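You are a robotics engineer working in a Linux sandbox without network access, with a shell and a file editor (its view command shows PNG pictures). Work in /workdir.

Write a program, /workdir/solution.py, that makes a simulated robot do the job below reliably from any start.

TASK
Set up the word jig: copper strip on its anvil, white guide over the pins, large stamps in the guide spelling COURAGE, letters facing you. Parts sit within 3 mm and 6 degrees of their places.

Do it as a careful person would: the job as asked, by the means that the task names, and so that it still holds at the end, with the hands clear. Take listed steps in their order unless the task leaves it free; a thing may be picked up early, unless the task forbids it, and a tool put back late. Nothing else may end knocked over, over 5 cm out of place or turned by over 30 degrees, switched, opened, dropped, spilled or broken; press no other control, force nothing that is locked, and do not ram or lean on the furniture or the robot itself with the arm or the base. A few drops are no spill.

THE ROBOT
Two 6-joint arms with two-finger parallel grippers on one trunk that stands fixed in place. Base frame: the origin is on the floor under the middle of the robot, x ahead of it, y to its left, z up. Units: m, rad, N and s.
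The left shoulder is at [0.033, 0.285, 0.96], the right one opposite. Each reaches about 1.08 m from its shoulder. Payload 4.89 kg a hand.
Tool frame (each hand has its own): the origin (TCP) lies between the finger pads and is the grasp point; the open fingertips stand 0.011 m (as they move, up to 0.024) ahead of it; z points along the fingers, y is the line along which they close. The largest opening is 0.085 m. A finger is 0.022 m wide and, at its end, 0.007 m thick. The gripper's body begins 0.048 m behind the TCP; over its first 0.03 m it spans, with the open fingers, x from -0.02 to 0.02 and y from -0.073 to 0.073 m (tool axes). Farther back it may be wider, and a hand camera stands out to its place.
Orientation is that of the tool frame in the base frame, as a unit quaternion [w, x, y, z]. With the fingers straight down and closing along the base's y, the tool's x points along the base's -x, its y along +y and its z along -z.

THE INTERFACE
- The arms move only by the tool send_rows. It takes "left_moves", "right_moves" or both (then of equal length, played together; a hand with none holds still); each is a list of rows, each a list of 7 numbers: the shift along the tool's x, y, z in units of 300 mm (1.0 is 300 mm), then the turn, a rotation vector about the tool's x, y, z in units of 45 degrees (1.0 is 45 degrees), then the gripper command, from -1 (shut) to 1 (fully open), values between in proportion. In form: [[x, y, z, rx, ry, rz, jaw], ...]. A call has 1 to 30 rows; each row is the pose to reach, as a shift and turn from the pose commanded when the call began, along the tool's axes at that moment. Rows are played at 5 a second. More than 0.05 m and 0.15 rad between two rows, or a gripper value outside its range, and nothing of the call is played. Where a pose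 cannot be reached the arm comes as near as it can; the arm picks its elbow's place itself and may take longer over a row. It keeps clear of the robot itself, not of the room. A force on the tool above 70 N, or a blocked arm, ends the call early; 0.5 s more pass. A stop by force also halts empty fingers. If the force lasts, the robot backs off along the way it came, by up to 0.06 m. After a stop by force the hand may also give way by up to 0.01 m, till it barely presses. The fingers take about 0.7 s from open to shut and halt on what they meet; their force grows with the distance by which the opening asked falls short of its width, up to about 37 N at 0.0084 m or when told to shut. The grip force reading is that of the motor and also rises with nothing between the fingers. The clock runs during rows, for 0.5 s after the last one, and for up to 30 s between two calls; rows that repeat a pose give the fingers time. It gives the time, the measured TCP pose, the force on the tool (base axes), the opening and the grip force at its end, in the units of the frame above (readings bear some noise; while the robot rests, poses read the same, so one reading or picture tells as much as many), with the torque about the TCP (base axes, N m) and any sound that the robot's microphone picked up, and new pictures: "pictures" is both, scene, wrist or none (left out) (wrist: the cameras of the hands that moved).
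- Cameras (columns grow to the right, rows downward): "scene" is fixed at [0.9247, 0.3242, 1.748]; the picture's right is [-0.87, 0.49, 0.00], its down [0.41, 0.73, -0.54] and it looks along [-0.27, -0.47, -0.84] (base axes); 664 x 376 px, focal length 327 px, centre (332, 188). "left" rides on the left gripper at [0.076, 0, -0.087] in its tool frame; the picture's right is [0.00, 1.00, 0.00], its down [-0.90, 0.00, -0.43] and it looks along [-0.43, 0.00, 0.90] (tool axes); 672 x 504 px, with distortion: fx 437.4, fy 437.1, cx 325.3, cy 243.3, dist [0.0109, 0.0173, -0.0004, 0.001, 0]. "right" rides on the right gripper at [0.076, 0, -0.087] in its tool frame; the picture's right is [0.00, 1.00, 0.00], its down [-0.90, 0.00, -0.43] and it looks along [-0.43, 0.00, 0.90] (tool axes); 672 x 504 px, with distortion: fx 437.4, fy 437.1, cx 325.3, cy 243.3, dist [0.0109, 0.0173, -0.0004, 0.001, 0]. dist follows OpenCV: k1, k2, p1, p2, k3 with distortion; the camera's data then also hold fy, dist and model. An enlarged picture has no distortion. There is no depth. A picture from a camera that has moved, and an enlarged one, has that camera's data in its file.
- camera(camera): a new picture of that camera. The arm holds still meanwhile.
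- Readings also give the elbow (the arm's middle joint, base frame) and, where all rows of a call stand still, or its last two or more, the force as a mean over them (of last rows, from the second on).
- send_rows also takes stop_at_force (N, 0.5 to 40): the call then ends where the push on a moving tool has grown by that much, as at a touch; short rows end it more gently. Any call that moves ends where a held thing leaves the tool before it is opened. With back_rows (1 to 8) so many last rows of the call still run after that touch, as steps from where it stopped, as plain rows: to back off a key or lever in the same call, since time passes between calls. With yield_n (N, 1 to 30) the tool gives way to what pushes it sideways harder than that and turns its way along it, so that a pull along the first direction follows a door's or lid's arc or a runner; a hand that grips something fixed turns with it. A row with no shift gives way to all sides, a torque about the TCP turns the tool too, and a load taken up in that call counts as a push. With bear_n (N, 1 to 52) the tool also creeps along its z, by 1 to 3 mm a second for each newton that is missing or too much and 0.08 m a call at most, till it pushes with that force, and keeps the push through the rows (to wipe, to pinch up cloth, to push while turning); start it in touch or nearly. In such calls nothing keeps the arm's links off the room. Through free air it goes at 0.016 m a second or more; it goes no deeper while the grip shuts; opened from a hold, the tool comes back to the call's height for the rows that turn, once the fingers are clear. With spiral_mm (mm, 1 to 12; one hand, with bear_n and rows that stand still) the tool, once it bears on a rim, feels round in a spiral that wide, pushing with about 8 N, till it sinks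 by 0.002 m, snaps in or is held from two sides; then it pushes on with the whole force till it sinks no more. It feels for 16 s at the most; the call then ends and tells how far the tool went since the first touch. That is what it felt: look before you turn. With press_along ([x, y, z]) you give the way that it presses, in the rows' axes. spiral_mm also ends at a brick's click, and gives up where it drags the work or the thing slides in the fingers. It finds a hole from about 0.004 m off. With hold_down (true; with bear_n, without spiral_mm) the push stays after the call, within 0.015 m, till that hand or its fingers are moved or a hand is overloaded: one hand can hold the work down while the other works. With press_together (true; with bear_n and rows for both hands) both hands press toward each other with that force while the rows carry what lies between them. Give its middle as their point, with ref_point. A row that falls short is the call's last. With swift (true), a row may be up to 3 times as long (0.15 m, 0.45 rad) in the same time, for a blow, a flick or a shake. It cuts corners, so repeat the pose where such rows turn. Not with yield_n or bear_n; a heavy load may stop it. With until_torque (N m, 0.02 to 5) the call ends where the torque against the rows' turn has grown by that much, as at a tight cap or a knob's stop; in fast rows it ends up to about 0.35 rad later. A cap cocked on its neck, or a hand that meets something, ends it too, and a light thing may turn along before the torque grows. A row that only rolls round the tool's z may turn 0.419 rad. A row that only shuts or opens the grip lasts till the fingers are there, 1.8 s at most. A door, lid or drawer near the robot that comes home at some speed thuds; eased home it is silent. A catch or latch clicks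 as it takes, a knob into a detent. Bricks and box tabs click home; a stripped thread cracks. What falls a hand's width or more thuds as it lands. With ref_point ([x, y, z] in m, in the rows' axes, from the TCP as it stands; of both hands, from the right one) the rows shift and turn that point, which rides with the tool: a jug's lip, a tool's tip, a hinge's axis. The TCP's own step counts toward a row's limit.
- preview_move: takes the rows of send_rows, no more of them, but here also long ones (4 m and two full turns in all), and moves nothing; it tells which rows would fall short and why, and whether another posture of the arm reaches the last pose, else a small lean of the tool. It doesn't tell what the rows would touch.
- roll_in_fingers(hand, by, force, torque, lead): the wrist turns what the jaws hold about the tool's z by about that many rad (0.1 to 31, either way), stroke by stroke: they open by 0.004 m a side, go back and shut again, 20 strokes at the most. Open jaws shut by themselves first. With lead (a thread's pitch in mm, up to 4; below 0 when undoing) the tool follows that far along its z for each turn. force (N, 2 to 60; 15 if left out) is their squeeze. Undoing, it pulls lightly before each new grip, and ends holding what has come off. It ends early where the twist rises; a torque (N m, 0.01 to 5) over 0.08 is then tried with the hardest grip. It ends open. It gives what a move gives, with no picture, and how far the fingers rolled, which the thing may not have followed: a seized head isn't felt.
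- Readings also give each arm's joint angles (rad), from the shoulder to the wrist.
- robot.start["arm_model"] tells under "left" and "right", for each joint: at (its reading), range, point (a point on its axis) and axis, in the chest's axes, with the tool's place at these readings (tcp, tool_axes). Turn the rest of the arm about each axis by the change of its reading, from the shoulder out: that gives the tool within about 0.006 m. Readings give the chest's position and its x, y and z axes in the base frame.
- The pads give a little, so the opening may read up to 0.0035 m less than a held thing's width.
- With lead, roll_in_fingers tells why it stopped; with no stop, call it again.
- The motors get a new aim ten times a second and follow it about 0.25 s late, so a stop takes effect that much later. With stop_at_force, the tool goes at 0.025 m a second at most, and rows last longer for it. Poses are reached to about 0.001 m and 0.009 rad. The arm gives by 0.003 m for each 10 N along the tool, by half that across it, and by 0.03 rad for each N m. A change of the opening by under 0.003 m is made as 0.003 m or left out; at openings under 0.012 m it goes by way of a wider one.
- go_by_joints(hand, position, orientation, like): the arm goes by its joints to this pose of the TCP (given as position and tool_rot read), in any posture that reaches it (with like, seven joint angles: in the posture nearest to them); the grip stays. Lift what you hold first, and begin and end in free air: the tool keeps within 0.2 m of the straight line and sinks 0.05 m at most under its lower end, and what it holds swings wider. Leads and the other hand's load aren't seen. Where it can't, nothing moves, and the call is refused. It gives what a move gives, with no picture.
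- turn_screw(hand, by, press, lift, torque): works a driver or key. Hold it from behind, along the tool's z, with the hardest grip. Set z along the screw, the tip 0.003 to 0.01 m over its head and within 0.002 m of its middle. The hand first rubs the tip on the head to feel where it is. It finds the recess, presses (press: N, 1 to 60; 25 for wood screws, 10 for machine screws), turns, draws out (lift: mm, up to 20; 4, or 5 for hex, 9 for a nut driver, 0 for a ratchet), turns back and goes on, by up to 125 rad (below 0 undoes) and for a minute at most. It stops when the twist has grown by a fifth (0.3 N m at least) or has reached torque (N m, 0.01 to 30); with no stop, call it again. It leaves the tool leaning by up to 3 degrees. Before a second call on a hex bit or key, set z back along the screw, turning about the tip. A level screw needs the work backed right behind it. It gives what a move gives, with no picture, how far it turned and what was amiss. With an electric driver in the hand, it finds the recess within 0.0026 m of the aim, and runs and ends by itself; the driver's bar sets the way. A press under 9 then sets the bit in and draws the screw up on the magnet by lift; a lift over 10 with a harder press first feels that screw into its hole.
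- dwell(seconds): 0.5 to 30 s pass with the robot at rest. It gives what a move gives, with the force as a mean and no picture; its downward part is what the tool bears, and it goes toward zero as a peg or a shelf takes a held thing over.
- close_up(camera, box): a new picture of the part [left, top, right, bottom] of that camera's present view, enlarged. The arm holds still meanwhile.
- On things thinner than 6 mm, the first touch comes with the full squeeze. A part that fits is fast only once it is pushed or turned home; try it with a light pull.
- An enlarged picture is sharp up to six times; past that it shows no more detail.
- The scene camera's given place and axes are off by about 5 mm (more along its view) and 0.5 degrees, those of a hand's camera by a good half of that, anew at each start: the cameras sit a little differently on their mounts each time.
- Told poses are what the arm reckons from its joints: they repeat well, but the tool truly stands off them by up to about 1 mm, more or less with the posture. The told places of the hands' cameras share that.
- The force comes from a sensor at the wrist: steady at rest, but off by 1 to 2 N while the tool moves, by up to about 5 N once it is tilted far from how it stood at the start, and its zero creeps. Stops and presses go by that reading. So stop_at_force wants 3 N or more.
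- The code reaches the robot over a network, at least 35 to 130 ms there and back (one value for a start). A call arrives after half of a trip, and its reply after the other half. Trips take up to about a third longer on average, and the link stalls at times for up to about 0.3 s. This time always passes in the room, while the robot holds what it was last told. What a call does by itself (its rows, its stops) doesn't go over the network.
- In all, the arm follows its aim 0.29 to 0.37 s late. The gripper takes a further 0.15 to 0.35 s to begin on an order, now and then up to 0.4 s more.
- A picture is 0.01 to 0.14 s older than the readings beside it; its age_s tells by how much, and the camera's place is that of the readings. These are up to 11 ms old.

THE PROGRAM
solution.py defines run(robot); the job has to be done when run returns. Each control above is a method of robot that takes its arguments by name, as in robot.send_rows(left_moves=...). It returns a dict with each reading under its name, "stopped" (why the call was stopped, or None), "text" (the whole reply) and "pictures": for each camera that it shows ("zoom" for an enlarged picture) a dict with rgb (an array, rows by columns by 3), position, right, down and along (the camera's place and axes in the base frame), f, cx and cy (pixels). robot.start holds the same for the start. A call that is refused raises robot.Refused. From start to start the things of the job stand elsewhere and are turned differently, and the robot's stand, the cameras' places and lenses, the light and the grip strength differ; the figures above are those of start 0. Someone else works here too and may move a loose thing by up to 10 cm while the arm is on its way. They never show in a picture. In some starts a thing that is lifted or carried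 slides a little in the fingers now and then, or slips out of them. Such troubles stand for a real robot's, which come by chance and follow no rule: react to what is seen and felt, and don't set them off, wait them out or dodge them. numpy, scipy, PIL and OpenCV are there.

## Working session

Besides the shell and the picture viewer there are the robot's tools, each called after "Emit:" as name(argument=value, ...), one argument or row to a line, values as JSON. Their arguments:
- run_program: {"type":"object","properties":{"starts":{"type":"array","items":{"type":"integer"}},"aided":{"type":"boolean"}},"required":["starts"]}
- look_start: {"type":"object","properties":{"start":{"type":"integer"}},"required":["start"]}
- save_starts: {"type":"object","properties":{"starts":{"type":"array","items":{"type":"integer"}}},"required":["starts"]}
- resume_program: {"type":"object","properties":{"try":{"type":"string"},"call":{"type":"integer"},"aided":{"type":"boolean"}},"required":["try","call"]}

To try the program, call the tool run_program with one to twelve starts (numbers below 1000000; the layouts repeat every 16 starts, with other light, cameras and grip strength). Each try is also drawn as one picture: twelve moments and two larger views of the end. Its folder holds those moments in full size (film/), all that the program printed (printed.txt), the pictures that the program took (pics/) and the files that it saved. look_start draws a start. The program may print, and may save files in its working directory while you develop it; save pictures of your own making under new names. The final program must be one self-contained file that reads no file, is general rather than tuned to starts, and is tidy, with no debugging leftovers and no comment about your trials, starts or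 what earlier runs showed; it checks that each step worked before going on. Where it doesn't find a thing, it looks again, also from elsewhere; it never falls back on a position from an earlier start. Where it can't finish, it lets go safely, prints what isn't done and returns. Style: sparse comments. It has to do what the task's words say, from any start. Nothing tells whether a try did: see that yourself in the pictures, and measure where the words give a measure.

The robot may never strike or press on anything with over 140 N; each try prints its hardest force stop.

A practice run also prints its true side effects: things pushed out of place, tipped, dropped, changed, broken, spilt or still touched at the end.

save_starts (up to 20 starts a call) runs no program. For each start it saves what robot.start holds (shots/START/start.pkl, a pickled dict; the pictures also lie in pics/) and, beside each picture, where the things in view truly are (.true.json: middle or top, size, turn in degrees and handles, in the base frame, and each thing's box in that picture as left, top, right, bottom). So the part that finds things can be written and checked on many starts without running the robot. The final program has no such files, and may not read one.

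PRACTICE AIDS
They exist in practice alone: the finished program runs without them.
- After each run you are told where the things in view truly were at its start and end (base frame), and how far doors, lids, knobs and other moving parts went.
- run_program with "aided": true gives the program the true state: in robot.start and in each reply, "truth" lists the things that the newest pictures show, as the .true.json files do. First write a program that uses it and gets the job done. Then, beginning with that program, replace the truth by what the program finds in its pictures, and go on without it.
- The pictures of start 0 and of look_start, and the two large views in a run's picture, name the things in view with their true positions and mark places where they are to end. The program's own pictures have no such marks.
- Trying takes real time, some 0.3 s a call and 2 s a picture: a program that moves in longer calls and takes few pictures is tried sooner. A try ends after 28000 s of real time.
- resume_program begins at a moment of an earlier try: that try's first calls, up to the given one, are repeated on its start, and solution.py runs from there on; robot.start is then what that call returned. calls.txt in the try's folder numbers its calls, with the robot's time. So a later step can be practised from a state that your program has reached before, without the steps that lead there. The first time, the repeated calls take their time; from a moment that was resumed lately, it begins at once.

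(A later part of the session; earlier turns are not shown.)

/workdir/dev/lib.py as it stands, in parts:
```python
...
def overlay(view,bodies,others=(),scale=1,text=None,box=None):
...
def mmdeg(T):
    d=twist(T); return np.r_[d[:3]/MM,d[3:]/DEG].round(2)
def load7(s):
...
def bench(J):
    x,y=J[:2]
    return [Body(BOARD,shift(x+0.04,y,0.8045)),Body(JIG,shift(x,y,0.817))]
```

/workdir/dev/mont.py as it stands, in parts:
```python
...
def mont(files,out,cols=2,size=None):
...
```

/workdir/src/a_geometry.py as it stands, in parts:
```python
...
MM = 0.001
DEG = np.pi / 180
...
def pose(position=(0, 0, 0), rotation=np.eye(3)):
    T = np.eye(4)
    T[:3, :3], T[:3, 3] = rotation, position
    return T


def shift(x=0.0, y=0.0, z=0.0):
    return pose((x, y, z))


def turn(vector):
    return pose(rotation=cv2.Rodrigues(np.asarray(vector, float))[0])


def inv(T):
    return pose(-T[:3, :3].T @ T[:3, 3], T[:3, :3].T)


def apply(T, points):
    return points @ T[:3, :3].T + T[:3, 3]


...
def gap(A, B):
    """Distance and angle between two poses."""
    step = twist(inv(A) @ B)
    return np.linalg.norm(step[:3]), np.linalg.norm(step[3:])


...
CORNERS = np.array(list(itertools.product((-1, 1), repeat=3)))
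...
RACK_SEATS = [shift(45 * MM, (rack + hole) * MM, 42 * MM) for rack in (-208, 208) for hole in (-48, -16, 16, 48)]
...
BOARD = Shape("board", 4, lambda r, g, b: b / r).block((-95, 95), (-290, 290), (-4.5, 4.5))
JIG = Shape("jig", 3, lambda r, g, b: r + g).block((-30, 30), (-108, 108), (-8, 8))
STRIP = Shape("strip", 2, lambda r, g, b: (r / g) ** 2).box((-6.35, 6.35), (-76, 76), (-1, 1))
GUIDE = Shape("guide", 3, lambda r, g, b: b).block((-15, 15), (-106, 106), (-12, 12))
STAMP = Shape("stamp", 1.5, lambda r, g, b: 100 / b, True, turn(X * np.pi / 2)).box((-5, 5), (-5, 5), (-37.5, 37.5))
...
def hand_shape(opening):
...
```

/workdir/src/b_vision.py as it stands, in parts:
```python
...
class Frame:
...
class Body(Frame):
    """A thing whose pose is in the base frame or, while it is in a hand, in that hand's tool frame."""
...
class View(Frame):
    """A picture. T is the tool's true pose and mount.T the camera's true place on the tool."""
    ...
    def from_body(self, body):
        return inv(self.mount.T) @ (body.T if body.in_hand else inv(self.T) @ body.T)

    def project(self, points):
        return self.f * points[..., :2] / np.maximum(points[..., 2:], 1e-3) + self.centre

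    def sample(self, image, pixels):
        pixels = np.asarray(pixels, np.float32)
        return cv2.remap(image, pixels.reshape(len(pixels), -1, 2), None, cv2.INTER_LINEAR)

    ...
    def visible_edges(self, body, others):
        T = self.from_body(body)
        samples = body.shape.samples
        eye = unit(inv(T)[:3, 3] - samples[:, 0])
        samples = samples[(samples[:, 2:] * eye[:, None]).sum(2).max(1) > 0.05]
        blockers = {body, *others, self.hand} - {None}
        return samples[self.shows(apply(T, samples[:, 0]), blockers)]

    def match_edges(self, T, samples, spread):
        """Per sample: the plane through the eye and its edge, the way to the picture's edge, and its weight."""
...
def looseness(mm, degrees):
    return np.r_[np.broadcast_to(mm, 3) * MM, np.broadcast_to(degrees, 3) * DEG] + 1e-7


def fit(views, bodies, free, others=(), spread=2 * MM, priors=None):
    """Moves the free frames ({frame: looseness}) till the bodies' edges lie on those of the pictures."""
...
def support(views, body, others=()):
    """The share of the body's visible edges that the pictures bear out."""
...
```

View /workdir/runs/008_start1/film.png

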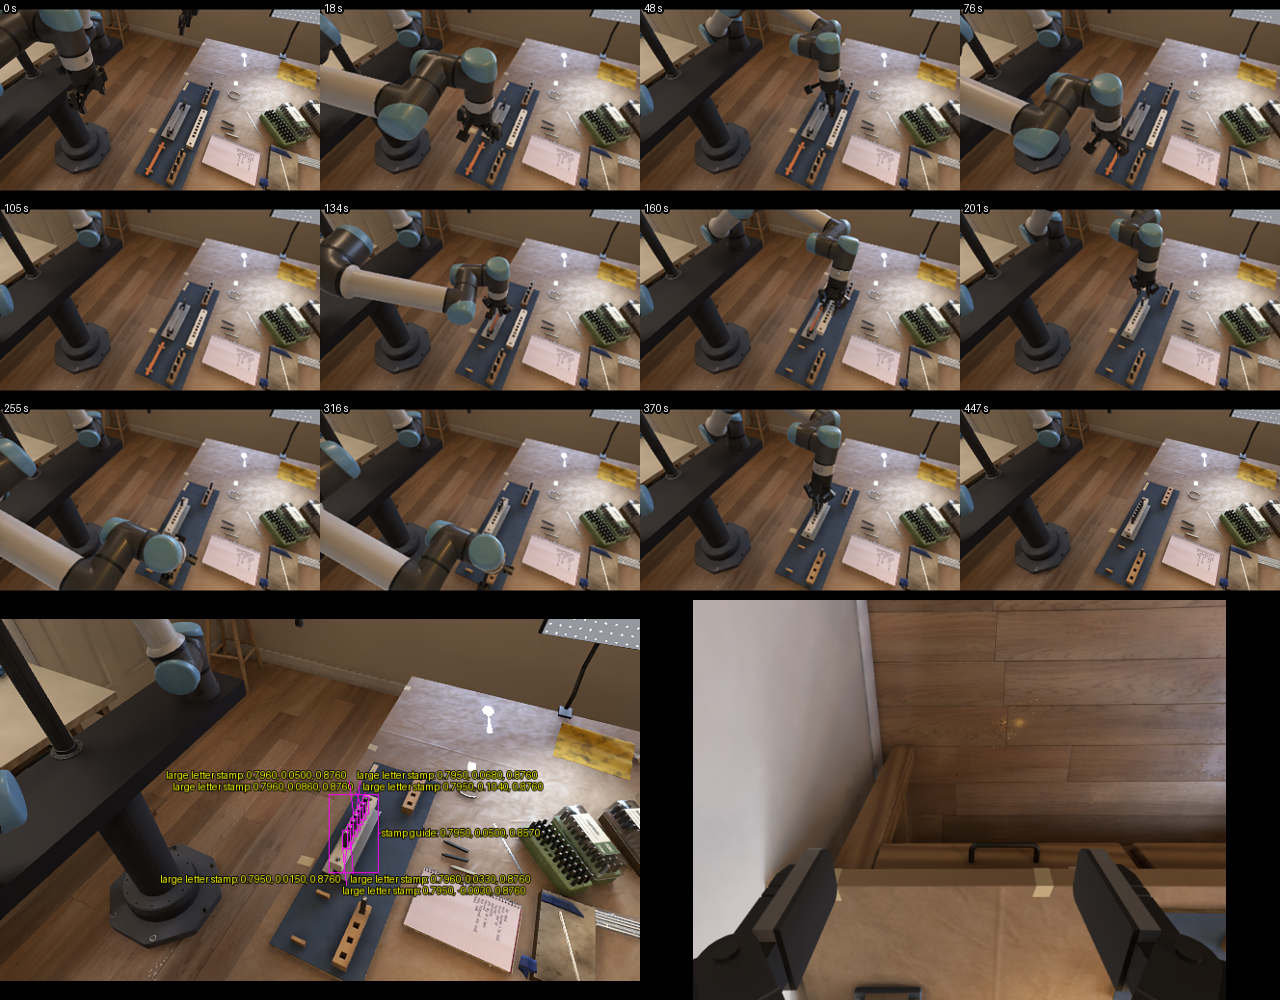

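```bash
cd /workdir && ls runs/008_start1/pics | head -20; ls runs/008_start1/pics | wc -l; cat dev/mont.py; python - <<'P'
import pickle
d=pickle.load(open('runs/008_start1/dumps.pkl','rb'))
print(len(d)); print([ (i,x['tag'],x['views'][0]['pic']) for i,x in enumerate(d)])
print(d[-1]['truth'][:3])
P
cat runs/008_start1/pics/$(ls runs/008_start1/pics | grep json | sed -n 30p)
```

```text
000_left.json
000_left.png
000_right.json
000_right.png
000_scene.json
000_scene.png
005_scene.json
005_scene.png
009_zoom.json
009_zoom.png
013_zoom.json
013_zoom.png
018_zoom.json
018_zoom.png
021_zoom.json
021_zoom.png
025_zoom.json
025_zoom.png
026_zoom.json
026_zoom.png
122
import sys,cv2,numpy as np
def mont(files,out,cols=2,size=None):
    ims=[cv2.imread(f) if isinstance(f,str) else f for f in files]
    if size: ims=[cv2.resize(i,(size,int(i.shape[0]*size/i.shape[1])),interpolation=cv2.INTER_AREA) for i in ims]
    h=max(i.shape[0] for i in ims); w=max(i.shape[1] for i in ims)
    rows=-(-len(ims)//cols); M=np.zeros((rows*h,cols*w,3),np.uint8)
    for k,i in enumerate(ims):
        if i.ndim==2: i=cv2.cvtColor(i,cv2.COLOR_GRAY2BGR)
        M[k//cols*h:k//cols*h+i.shape[0],k%cols*w:k%cols*w+i.shape[1]]=i
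    cv2.imwrite(out,M)
if __name__=='__main__':
    mont(sys.argv[4:],sys.argv[1],int(sys.argv[2]),int(sys.argv[3]) or None)
66
[(0, 'find', 2), (1, 'close', 7), (2, 'find', 2), (3, 'close', 11), (4, 'read', 15), (5, 'read', 15), (6, 'read', 15), (7, 'read', 15), (8, 'read', 19), (9, 'read', 19), (10, 'read', 19), (11, 'read', 19), (12, 'confirm', 22), (13, 'held', 23), (14, 'confirm', 24), (15, 'confirm', 25), (16, 'held', 26), (17, 'confirm', 26), (18, 'confirm', 27), (19, 'read', 28), (20, 'confirm', 28), (21, 'held', 29), (22, 'read', 30), (23, 'confirm', 30), (24, 'read', 31), (25, 'confirm', 31), (26, 'held', 32), (27, 'held', 33), (28, 'held', 34), (29, 'read', 35), (30, 'confirm', 35), (31, 'read', 36), (32, 'confirm', 36), (33, 'held', 37), (34, 'read', 38), (35, 'confirm', 38), (36, 'read', 39), (37, 'confirm', 39), (38, 'held', 40), (39, 'read', 41), (40, 'confirm', 41), (41, 'read', 42), (42, 'confirm', 42), (43, 'held', 43), (44, 'held', 44), (45, 'read', 45), (46, 'confirm', 45), (47, 'read', 46), (48, 'confirm', 46), (49, 'held', 47), (50, 'confirm', 48), (51, 'read', 49), (52, 'confirm', 49), (53, 'held', 50), (54, 'confirm', 51), (55, 'read', 52), (56, 'confirm', 52), (57, 'held', 53), (58, 'confirm', 54), (59, 'read', 56), (60, 'read', 56), (61, 'read', 56), (62, 'read', 56), (63, 'read', 56), (64, 'read', 56), (65, 'read', 56)]
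[{'name': 'copper strip', 'centre': [0.795, 0.051, 0.838], 'size': [0.152, 0.013, 0.002], 'yaw': -90.0, 'tilt': 0, 'foot_top_z': [0.837, 0.839]}, {'name': 'stamp guide', 'centre': [0.795, 0.05, 0.857], 'size': [0.212, 0.03, 0.024], 'yaw': -90.0, 'tilt': 0, 'foot_top_z': [0.845, 0.869]}, {'name': 'large letter stamp', 'centre': [0.795, 0.104, 0.876], 'size': [0.01, 0.01, 0.075], 'yaw': -90.0, 'tilt': 0, 'foot_top_z': [0.839, 0.914]}]
{"position": [0.7945, 0.1595, 0.9635], "right": [1.0, -0.002, 0.0058], "down": [-0.0056, -0.6969, 0.7172], "along": [0.0025, -0.7172, -0.6969], "f": 441.0, "cx": 326.3, "cy": 243.9, "age_s": 0.022}
```

```bash
cd /workdir && cat >> dev/lib.py <<'E'
SHAPES={s.name:s for s in (BOARD,JIG,STRIP,GUIDE,STAMP)}
def unsnap(b):
    B=Body(SHAPES[b['shape']],b['T'],b['in_hand']); B.letter=b['letter']; return B
class Run:
    def __init__(s,name):
        s.dir=glob.glob(f'/workdir/runs/{name}')[0]; s.d=pickle.load(open(s.dir+'/dumps.pkl','rb'))
        s.files=sorted(f for f in glob.glob(s.dir+'/pics/*.png') if not f.split('/')[-1].startswith('000'))
    def view(s,v):
        rgb=cv2.imread(s.files[v['pic']-1])[...,::-1]
        V=View(dict(rgb=rgb,f=v['f'],cx=v['centre'][0],cy=v['centre'][1]),v['T'],Frame(v['mount']),Body(hand_shape(v['opening']),in_hand=True)); V.told=v['told']; V.pic=v['pic']; V.opening=v['opening']; return V
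    def get(s,i):
        d=s.d[i]; views=[s.view(v) for v in d['views']]; known=[unsnap(b) for b in d['known']]
        return d,views,known
E
cat > dev/t7.py <<'E'
exec(open('/workdir/dev/lib.py').read())
r=Run('008_start1'); ims=[]
for i in (20,23,25,26,37,43):
    d,views,known=r.get(i); v=views[0]; after=unsnap(d['after'])
    bodies=[b for b in known if gap(b.T,after.T)[0]>1e-6 and not b.in_hand]+[after,v.hand]
    ims.append(overlay(v,bodies,scale=2,text=f"{i} {d['tag']}",box=(170,150,500,504)))
mont(ims,'/workdir/tmp/m.png',3)
E
python dev/t7.py
```

```text
(no output)
```

View /workdir/tmp/m.png

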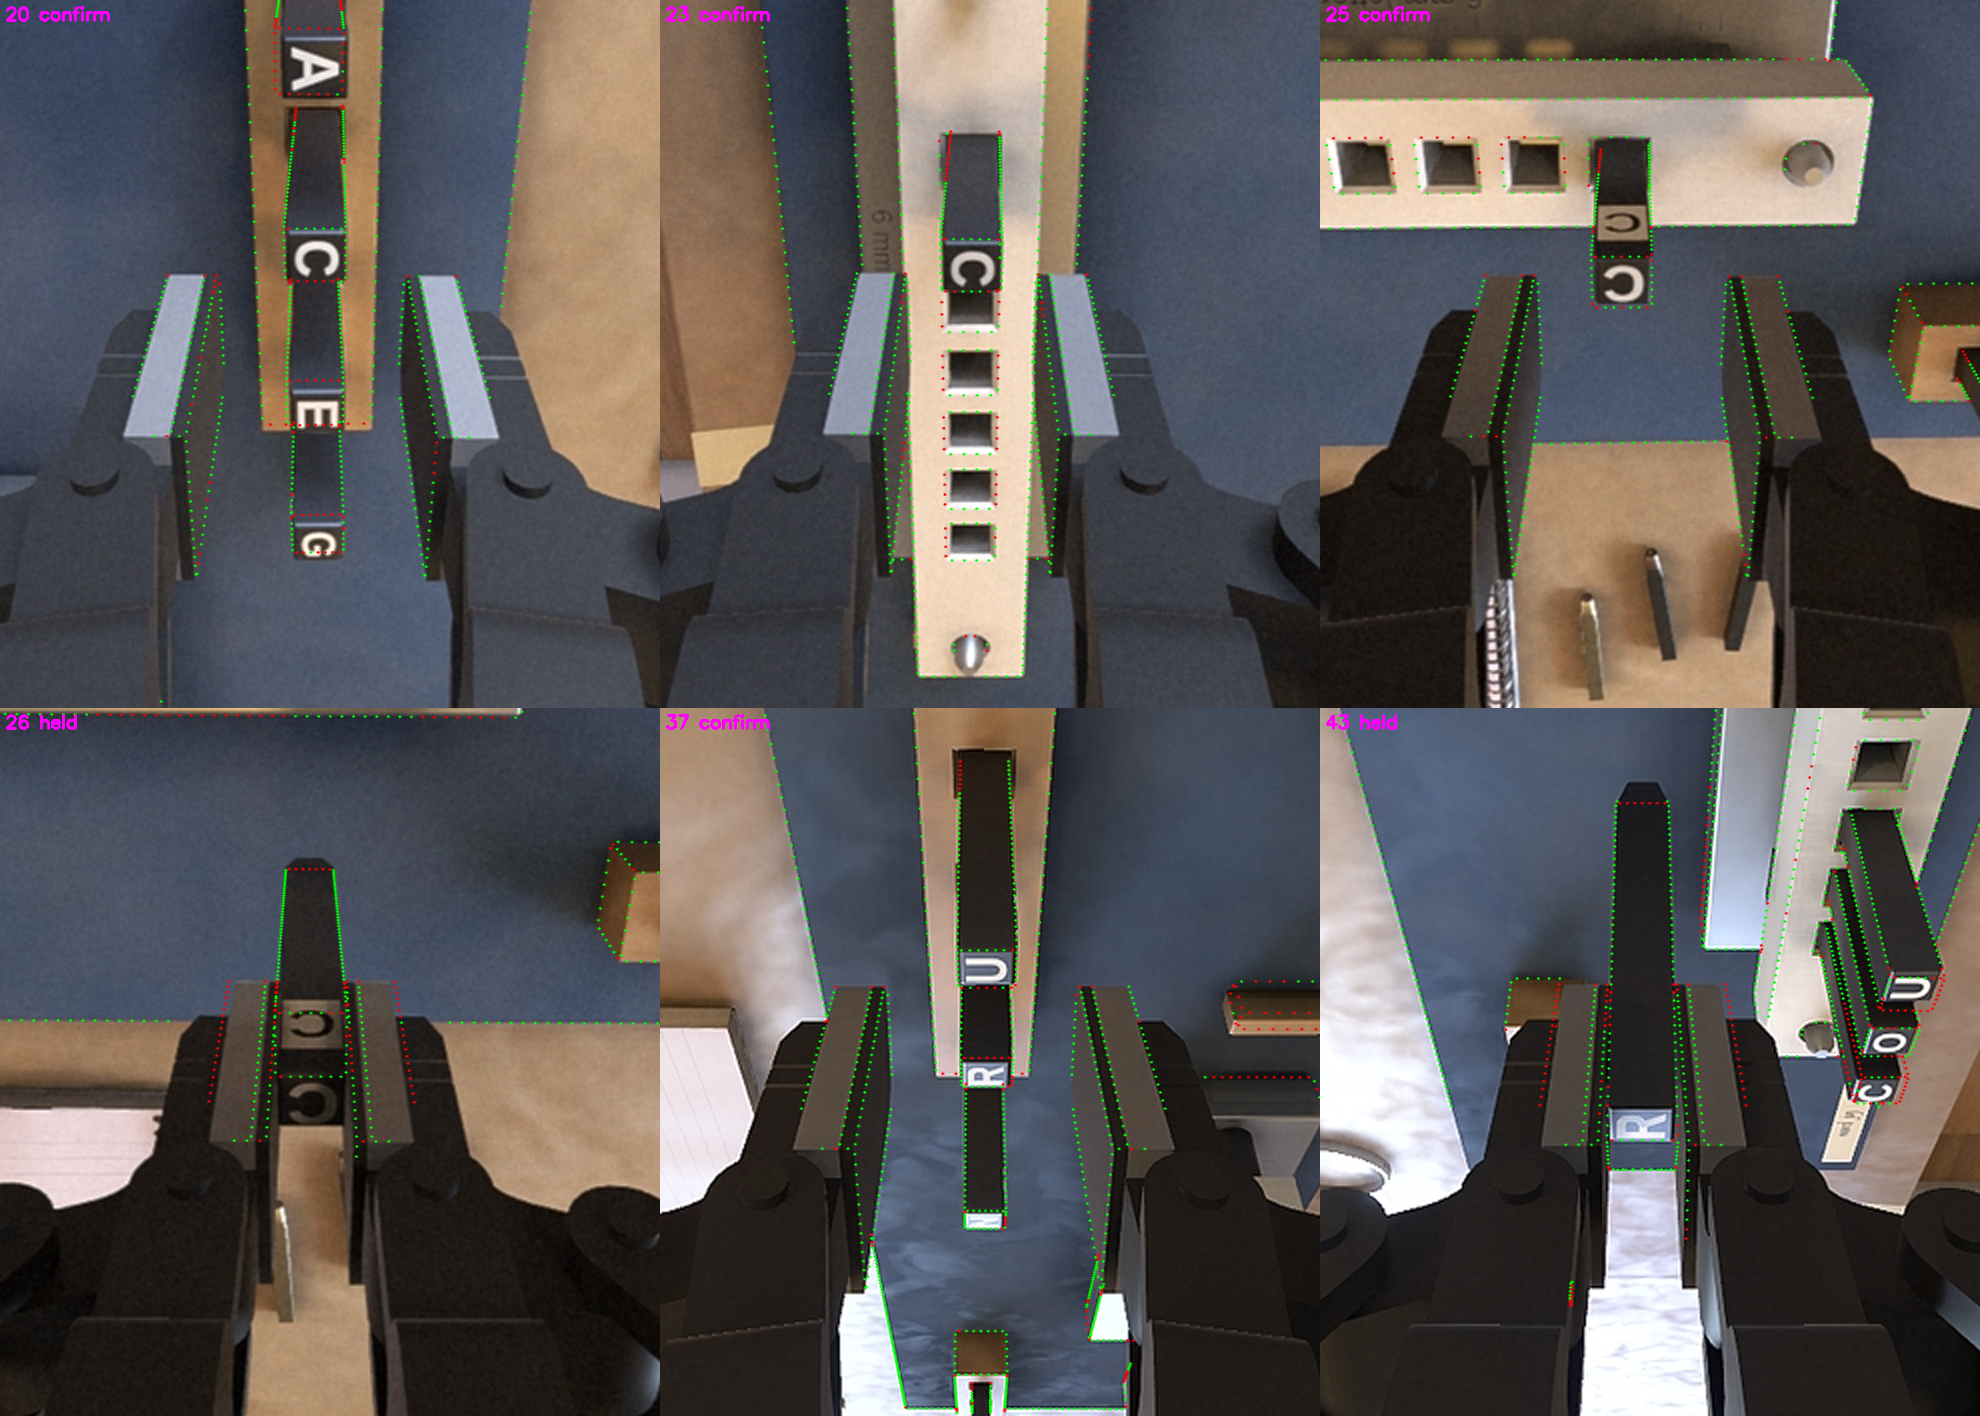

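```bash
cd /workdir && cat > dev/t8.py <<'E'
exec(open('/workdir/dev/lib.py').read())
r=Run('008_start1'); ims=[]
for i in (4,59):
    d,views,known=r.get(i)
    for v in views: ims.append(v.rgb.astype(np.uint8)[...,::-1]); print(v.f, v.rgb.shape)
mont(ims,'/workdir/tmp/m.png',2)
E
python dev/t8.py
```

```text
951.3 (506, 672, 3)
962.6 (506, 672, 3)
922.4 (506, 672, 3)
912.0 (506, 672, 3)
```

View /workdir/tmp/m.png

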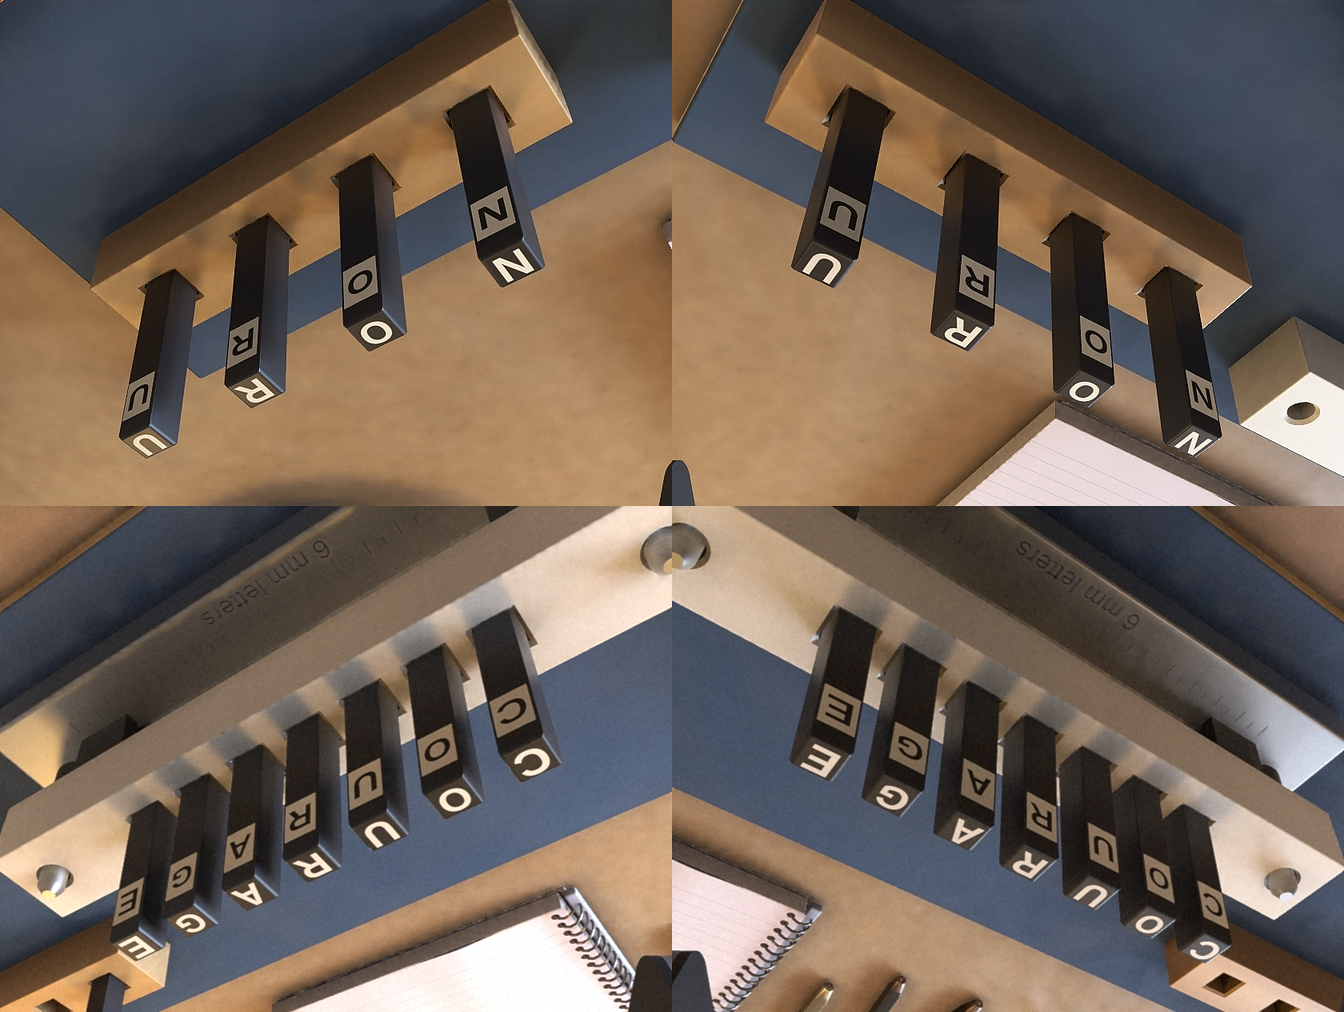

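```bash
cd /workdir && cat > dev/t8.py <<'E'
exec(open('/workdir/dev/lib.py').read())
r=Run('008_start1'); ims=[]
for i in (4,5,6,8,9,59,60):
    d,views,known=r.get(i); b=unsnap(d['after'])
    for v in views:
        ys=np.arange(8,-8,-0.1); zs=np.arange(42,10,-0.1)
        P=np.dstack([np.full((len(zs),len(ys)),-5.0),*np.meshgrid(ys,zs)])*MM
        im=v.sample(v.rgb,v.project(apply(v.from_body(b),P)))
        g=im.mean(2); prof=g[:,(np.abs(ys)>3.3)&(np.abs(ys)<3.8)].mean(1); dz=np.gradient(cv2.GaussianBlur(prof[:,None],(0,0),2)[:,0]); m=(zs<35)&(zs>14)
        pr=g[(zs<32)&(zs>30.5)].mean(0); dy=np.gradient(cv2.GaussianBlur(pr[:,None],(0,0),2)[:,0]); k=np.abs(ys)<4.8
        print(i,b.letter,'label z',zs[m][dz[m].argmax()].round(1),zs[m][dz[m].argmin()].round(1),'y',ys[k][dy[k].argmax()].round(1),ys[k][dy[k].argmin()].round(1))
        im=np.clip(im**0.6*10,0,255).astype(np.uint8)[...,::-1].copy()
        for y in (-5,5): im[::6,int((8-y)*10)]=(0,0,255)
        im[int((42-37.5)*10),::6]=(0,0,255)
        ims.append(im)
mont(ims,'/workdir/tmp/m.png',7)
E
python dev/t8.py
```

```text
4 U label z 32.9 20.8 y 4.1 -4.3
4 U label z 33.0 20.9 y 4.4 -4.1
5 R label z 32.8 20.7 y 4.0 -4.5
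5 R label z 32.8 20.7 y 4.4 -4.2
6 O label z 32.5 20.5 y 4.0 -4.5
6 O label z 32.5 20.4 y 4.3 -4.2
8 G label z 32.8 20.7 y 4.1 4.7
8 G label z 33.4 21.2 y 4.4 -4.1
9 E label z 33.1 21.0 y 4.2 -4.2
9 E label z 33.7 21.5 y 4.4 -4.1
59 C label z 32.4 20.1 y 4.1 -4.4
59 C label z 32.3 20.0 y 4.5 -4.4
60 O label z 32.5 20.2 y 4.0 -4.5
60 O label z 32.5 20.0 y 4.5 -4.5
```

View /workdir/tmp/m.png

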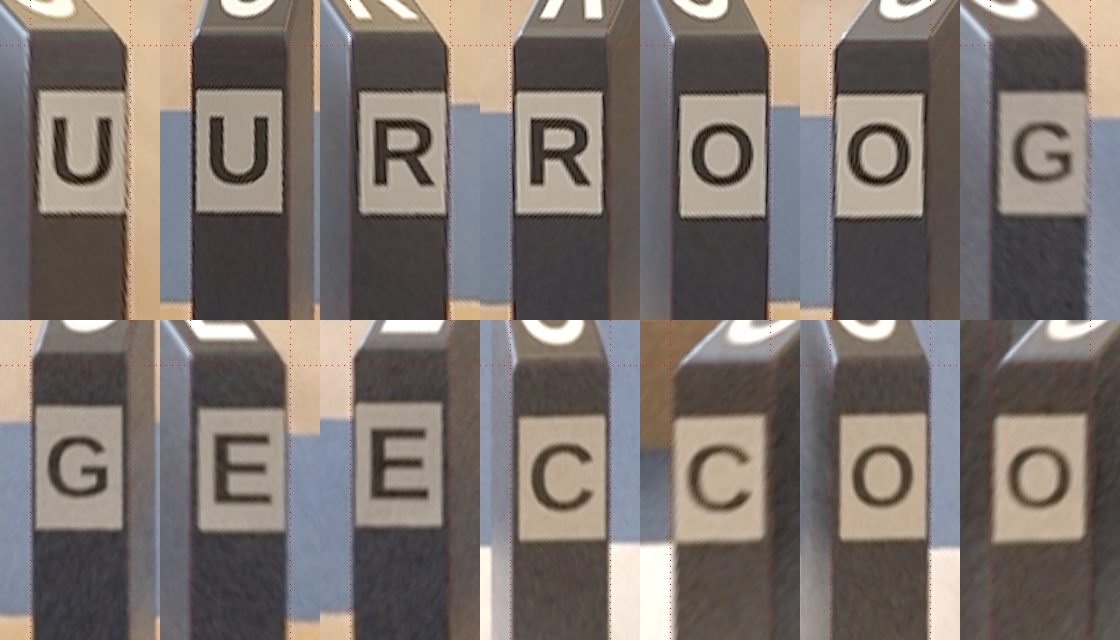

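```bash
cd /workdir && cat > dev/t9.py <<'E'
exec(open('/workdir/dev/lib.py').read())
r=Run('008_start1'); ims=[]
B=bench((0.795,0.05))
d,views,known=r.get(0)
print([mmdeg(k.T) for k in known])
for v in views:
    for sel,name in ((B[:1],'board'),(B[1:],'jig'),(B,'both')):
        v.T=v.told.copy(); fit([v],sel,{v:looseness(2,0.1)},B,2*MM)
        print(v.pic,name,(v.T-v.told)[:3,3]/MM, mmdeg(inv(v.told)@v.T)[3:], round(support([v],sel[0],B),2), v.f)
    ims.append(overlay(v,B+[v.hand],scale=1))
mont(ims,'/workdir/tmp/m.png',2)
for i in (12,13,15,16,20,21,23,37,38,46):
    d,views,known=r.get(i); v=views[0]; v.T=v.told.copy(); fit([v],B,{v:looseness(2,0.1)},known[2:],2*MM)
    print(i,(v.T-v.told)[:3,3]/MM, mmdeg(inv(v.told)@v.T)[3:], v.told[:3,3], v.told[:3,2])
E
python dev/t9.py
```

```text
[array([835.81,  49.83, 805.95,  -0.  ,  -0.  ,   0.01]), array([795.76,  50.26, 818.45,   0.  ,   0.  ,  -0.01])]
2 board [-0.42  0.23 -0.56] [ 0.05 -0.04  0.  ] 0.5 441.0
2 jig [-2.21 -0.79  5.37] [-0.03  0.04 -0.02] 0.68 441.0
2 both [ 0.17 -0.32  0.65] [-0.13  0.2  -0.  ] 0.49 441.0
3 board [-1.1   3.14  0.4 ] [ 0.   -0.01  0.02] 0.71 441.0
3 jig [-0.81 -1.35  3.1 ] [-0.03  0.16 -0.05] 0.79 441.0
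3 both [-1.11 -0.19  0.57] [-0.   -0.02 -0.  ] 0.7 441.0
4 board [-0.05  0.13  0.43] [0.01 0.1  0.04] 0.52 441.0
4 jig [-1.75 -0.38  4.38] [ 0.04 -0.01 -0.03] 0.6 441.0
4 both [ 0.35 -0.09  1.43] [ 0.06  0.26 -0.04] 0.52 441.0
5 board [-0.75 -1.66  0.87] [ 0.04 -0.01 -0.02] 0.75 441.0
5 jig [-0.71  1.26  1.61] [ 0.02 -0.04  0.03] 0.84 441.0
5 both [-0.85  1.02  0.85] [ 0.02 -0.09  0.  ] 0.75 441.0
12 [-0.9  -2.09  0.2 ] [-0.01 -0.04 -0.08] [ 0.79 -0.16  0.86] [-0.06  0.17 -0.98]
13 [ 0.13 -0.68  0.77] [-0.2   0.03 -0.04] [0.85 0.05 0.88] [ 0.01  0.17 -0.99]
15 [0.03 0.46 0.6 ] [ 0.06 -0.09  0.04] [0.9  0.06 0.87] [ 0.   -0.33 -0.94]
16 [-0.34  1.95  1.03] [0.02 0.05 0.08] [0.84 0.06 0.92] [-0.   -0.34 -0.94]
20 [-0.45 -0.9   0.87] [ 0.01 -0.02  0.02] [0.88 0.27 0.92] [ 0.01  0.   -1.  ]
21 [-0.02  0.72  0.8 ] [ 0.11 -0.01 -0.  ] [0.85 0.1  0.96] [-0.  0. -1.]
23 [-0.41  0.81  0.95] [ 0.12 -0.02  0.02] [0.8  0.1  0.95] [ 0.01  0.02 -1.  ]
37 [-0.53  0.01  1.17] [-0.04  0.06 -0.02] [ 0.88 -0.22  0.92] [ 0.    0.34 -0.94]
38 [-0.1   0.2   0.55] [-0.14  0.05 -0.02] [0.85 0.06 0.96] [ 0.01  0.34 -0.94]
46 [-0.83  0.15  1.05] [-0.09  0.07 -0.06] [0.8  0.03 0.97] [ 0.01  0.43 -0.9 ]
```

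View /workdir/tmp/m.png

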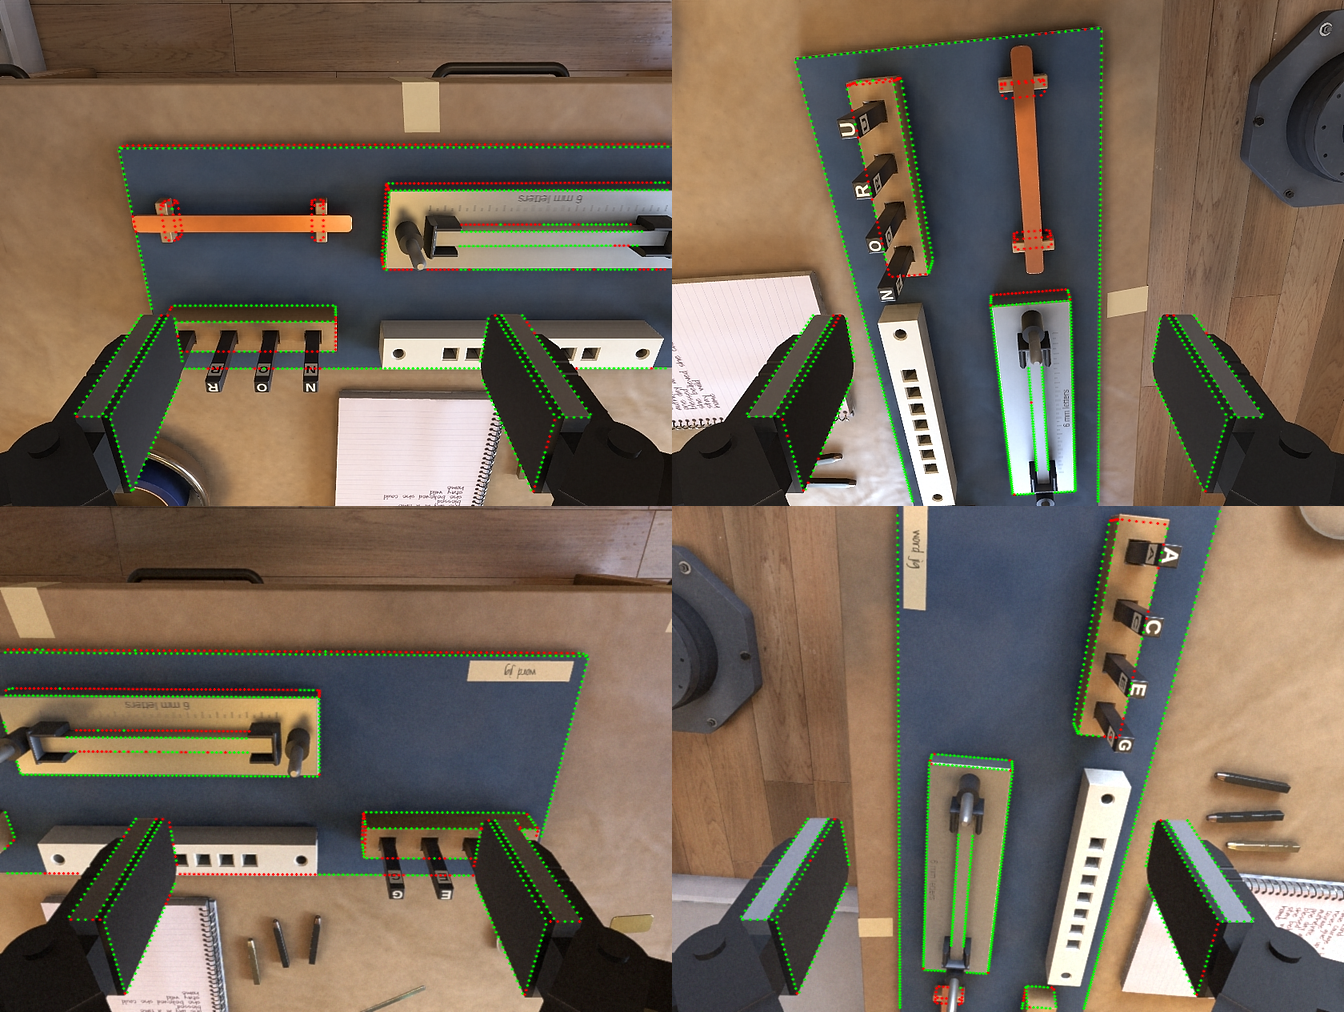

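```bash
cd /workdir && cat > dev/t10.py <<'E'
exec(open('/workdir/dev/lib.py').read())
# per-edge residuals
sets=[]
for s in (8,0,2,4,5,1):
    views,mounts=load7(s); t=views[0].truth
    J=[o for v in views for o in v.truth if o['name']=='word jig'][0]['centre']; B=bench(J)
    g=[o for v in views for o in v.truth if o['name']=='stamp guide'][0]
    others=[Body(STAMP,B[0].T@x) for x in RACK_SEATS]+[Body(STRIP,B[0].T@shift(-0.045,-0.208,0.0175))]
    G=Body(GUIDE,pose(g['centre'])@turn(Z*(g['yaw']+90)*DEG))
    if g['tilt']==0 and s in (8,1): B.append(G)
    else: others.append(G)
    for side,m in mounts.items():
        own=[v for v in views if v.side==side]; res=[]
        for c in CORNERS:
            m.T=m.told@shift(*c*5*MM); fit(own[:2],[],{m:looseness(6,0.3)},spread=3*MM,priors={m:m.told}); res.append((sum(support([v],v.hand) for v in own[:2]),m.T))
        m.T=max(res,key=lambda r:r[0])[1]
    free={v:looseness(0.6,0.1) for v in views}|{m:looseness(0.5,0.2) for m in mounts.values()}
    for _ in range(2): fit(views,B,free,others,priors={v:v.told for v in views})
    print(s,len(views),J,[mmdeg(inv(m.told)@m.T) for m in mounts.values()], np.mean([(v.T-v.told)[:3,3]/MM for v in views],0))
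    sets.append((views,B,others))
for k,shape in enumerate((BOARD,JIG,GUIDE)):
    S=shape.samples; key=[tuple(np.r_[(p[0]-p[1]*(p[0]@p[1]))/MM,np.abs(p[1])].round(1))+(round(p[0]@np.abs(p[1])/0.15) if k==0 and abs(p[1][1])>.9 and abs(p[0][0])<0.09 else 0,) for p in S]
    acc={}
    for views,B,others in sets:
        if k>=len(B): continue
        for v in views:
            sm=v.visible_edges(B[k],B+others)
            if not len(sm): continue
            T=v.from_body(B[k]); planes,err,w,_=v.match_edges(T,sm,1.2*MM); n=planes@T[:3,:3]
            for p,nn,e,ww in zip(sm,n,err,w):
                kk=tuple(np.r_[(p[0]-p[1]*(p[0]@p[1]))/MM,np.abs(p[1])].round(1))
                a=acc.setdefault(kk,[np.zeros((3,3)),np.zeros(3),0,0]); a[0]+=ww*np.outer(nn,nn); a[1]+=ww*nn*e; a[2]+=1; a[3]+=ww
    print(shape.name)
    for kk,(H,g,n,w) in sorted(acc.items()):
        if n>40 and max(kk[3:])>0.99: print('  ',np.array(kk[:3]),'xyz'[int(np.argmax(kk[3:]))],n,round(w/n,2),(np.linalg.solve(H+0.02*w*np.eye(3),g)/MM*1.3).round(1))
E
python dev/t10.py
```

```text
8 8 [0.695, 0.05, 0.842] [array([ 3.12,  0.74, -9.58, -0.09,  0.29, -0.25]), array([ 3.12,  0.37, -1.89, -0.39, -0.12, -0.14])] [0.14 0.09 0.36]
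0 8 [0.795, -0.05, 0.842] [array([-4.29, -0.22,  7.22, -0.02,  0.13, -0.2 ]), array([ 1.38, -1.57, -1.95,  0.08, -0.05, -0.1 ])] [-0.02  0.02  0.72]
2 8 [0.645, 0.05, 0.842] [array([ 0.31,  1.96,  2.88,  0.13,  0.18, -0.04]), array([-0.76, -0.27,  5.  ,  0.12,  0.06,  0.07])] [-0.01  0.06  0.55]
4 8 [0.745, -0.05, 0.842] [array([ 3.48, -1.02,  5.38, -0.15,  0.19, -0.21]), array([ 1.69, -0.62,  4.03,  0.14,  0.09,  0.23])] [0.37 0.08 0.74]
5 8 [0.695, 0.05, 0.842] [array([ 1.59,  0.13, -0.24, -0.13,  0.04, -0.03]), array([-1.3 ,  0.96, -0.69,  0.2 , -0.12,  0.17])] [ 0.15 -0.4   0.7 ]
1 8 [0.795, 0.05, 0.842] [array([-0.38,  0.09, -2.72,  0.09, -0.09,  0.02]), array([ 0.57, -0.12, -2.81, -0.03,  0.09, -0.38])] [ 0.17 -0.07  0.37]
board
   [-95.    0.    4.5] y 2647 0.82 [ 0. -0.  0.]
   [ -58. -160.    0.] z 54 0.44 [-1.7  2.1  0. ]
   [ -58. -152.    0.] z 57 0.15 [-3.2  2.8  0. ]
   [-58.    0.    4.5] y 61 0.46 [-1.3 -0.   0. ]
   [-58.    0.   16.5] y 60 0.32 [-2.5  0.  -0.4]
   [-32.    0.   16.5] y 72 0.3 [2.2 0.  0.5]
   [   0.  -290.     4.5] x 731 0.82 [ 0.  -0.2  0.1]
   [   0.  -273.    26.5] x 126 0.74 [ 0.  -1.3  0.7]
   [   0.  -264.    16.5] x 48 0.15 [ 0.  -2.4  0.8]
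   [   0.  -256.    16.5] x 48 0.42 [-0.  -0.1  0. ]
   [   0.  -160.    16.5] x 87 0.23 [-0.   3.2 -0.2]
   [   0.  -152.    16.5] x 91 0.19 [ 0.   3.3 -0.3]
   [   0.  -143.     4.5] x 84 0.81 [ 0.   0.3 -0. ]
   [   0.  -143.    26.5] x 191 0.76 [0.  0.9 1.1]
   [  0.  143.    4.5] x 78 0.76 [ 0.  -0.3  0.2]
   [  0.  143.   26.5] x 190 0.8 [-0.  -0.7  0.2]
   [  0.  273.   26.5] x 126 0.66 [0.  1.7 1.1]
   [  0.  290.    4.5] x 761 0.82 [-0.  -0.1  0.2]
   [  31. -273.    0.] z 119 0.67 [-0.2 -1.7  0. ]
   [  31. -143.    0.] z 158 0.77 [-0.3  0.6  0. ]
   [31.   0.   4.5] y 1422 0.82 [ 0.2 -0.   0.2]
   [31.   0.  26.5] y 1310 0.84 [-0.   0.   0.1]
   [ 31. 143.   0.] z 156 0.58 [ 0.1 -0.9  0. ]
   [ 31. 273.   0.] z 116 0.75 [-0.1  1.5  0. ]
   [  59. -143.    0.] z 72 0.81 [0.8 0.2 0. ]
   [59.   0.  26.5] y 828 0.73 [ 0.1 -0.   0.4]
   [ 59. 143.   0.] z 72 0.81 [ 0.4 -0.4 -0. ]
   [95.   0.   4.5] y 3526 0.82 [-0.1  0.  -0.2]
jig
   [ -30. -108.    0.] z 120 0.43 [0.2 1.3 0. ]
   [-30.   0.  -8.] y 2028 0.66 [ 1.6 -0.   0.2]
   [-30.   0.   8.] y 1941 0.83 [ 0.3 -0.   0.1]
   [-30. 108.   0.] z 120 0.65 [ 0.4 -1.8 -0. ]
   [-5.2  0.   8. ] y 1213 0.7 [0.5 0.  0.1]
   [-5.2  0.  20. ] y 1174 0.84 [-0.3  0.  -0.1]
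   [   0. -108.   -8.] x 240 0.61 [-0.   0.3  0. ]
   [   0. -108.    8.] x 435 0.83 [-0.  -0.1 -0.1]
   [  0. 108.  -8.] x 240 0.83 [-0.  -0.2  0. ]
   [  0. 108.   8.] x 432 0.83 [-0.   0.2 -0.4]
   [ 5.2  0.  20. ] y 1202 0.81 [-0. -0. -0.]
   [  30. -108.    0.] z 60 0.77 [-0.1  0.1  0. ]
   [30.  0.  8.] y 2096 0.82 [-0.6 -0.  -0.2]
   [ 30. 108.   0.] z 60 0.74 [-0. -0.  0.]
guide
   [ -15. -106.    0.] z 72 0.55 [ 0.1 -0.5  0. ]
   [-15.   0. -12.] y 779 0.83 [0.2 0.  0.1]
   [-15.   0.  12.] y 732 0.83 [ 0. -0.  0.]
   [-15. 106.   0.] z 64 0.73 [-0.5  0.1  0. ]
   [-6.5  0.  12. ] y 329 0.75 [ 0.6 -0.   0.3]
   [   0. -106.  -12.] x 60 0.84 [-0.  -0.3  0.5]
   [   0. -106.   12.] x 89 0.83 [-0.  -0.4  0.3]
   [  0.  -47.5  12. ] x 48 0.77 [ 0.  -0.9 -0.9]
   [  0.  -42.5  12. ] x 48 0.77 [-0.   0.7 -0.1]
   [  0.  -29.5  12. ] x 48 0.77 [ 0.  -0.8 -1. ]
   [  0.  -24.5  12. ] x 48 0.77 [-0.   0.7 -0.4]
   [  0.  -11.5  12. ] x 48 0.77 [ 0.  -0.8 -0.9]
   [ 0.  -6.5 12. ] x 48 0.77 [-0.   0.7 -0.2]
   [ 0.   6.5 12. ] x 48 0.79 [ 0.  -0.6 -0.6]
   [ 0.  11.5 12. ] x 48 0.77 [-0.   0.8 -0.3]
   [ 0.  24.5 12. ] x 48 0.78 [ 0.  -0.6 -0.6]
   [ 0.  29.5 12. ] x 48 0.8 [-0.   0.6 -0.1]
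   [ 0.  42.5 12. ] x 48 0.79 [ 0.  -0.6 -0.5]
   [ 0.  47.5 12. ] x 48 0.76 [-0.   0.9 -0.7]
   [ 0.  60.5 12. ] x 48 0.78 [ 0.  -0.5 -0.4]
   [  0. 106.  12.] x 80 0.73 [0.  0.2 0.3]
   [ 6.5  0.  12. ] y 334 0.75 [-0.5 -0.  -0.3]
   [  15. -106.    0.] z 45 0.83 [-0.1 -0.3 -0. ]
   [15.  0. 12.] y 759 0.84 [0.3 0.  0.3]
```

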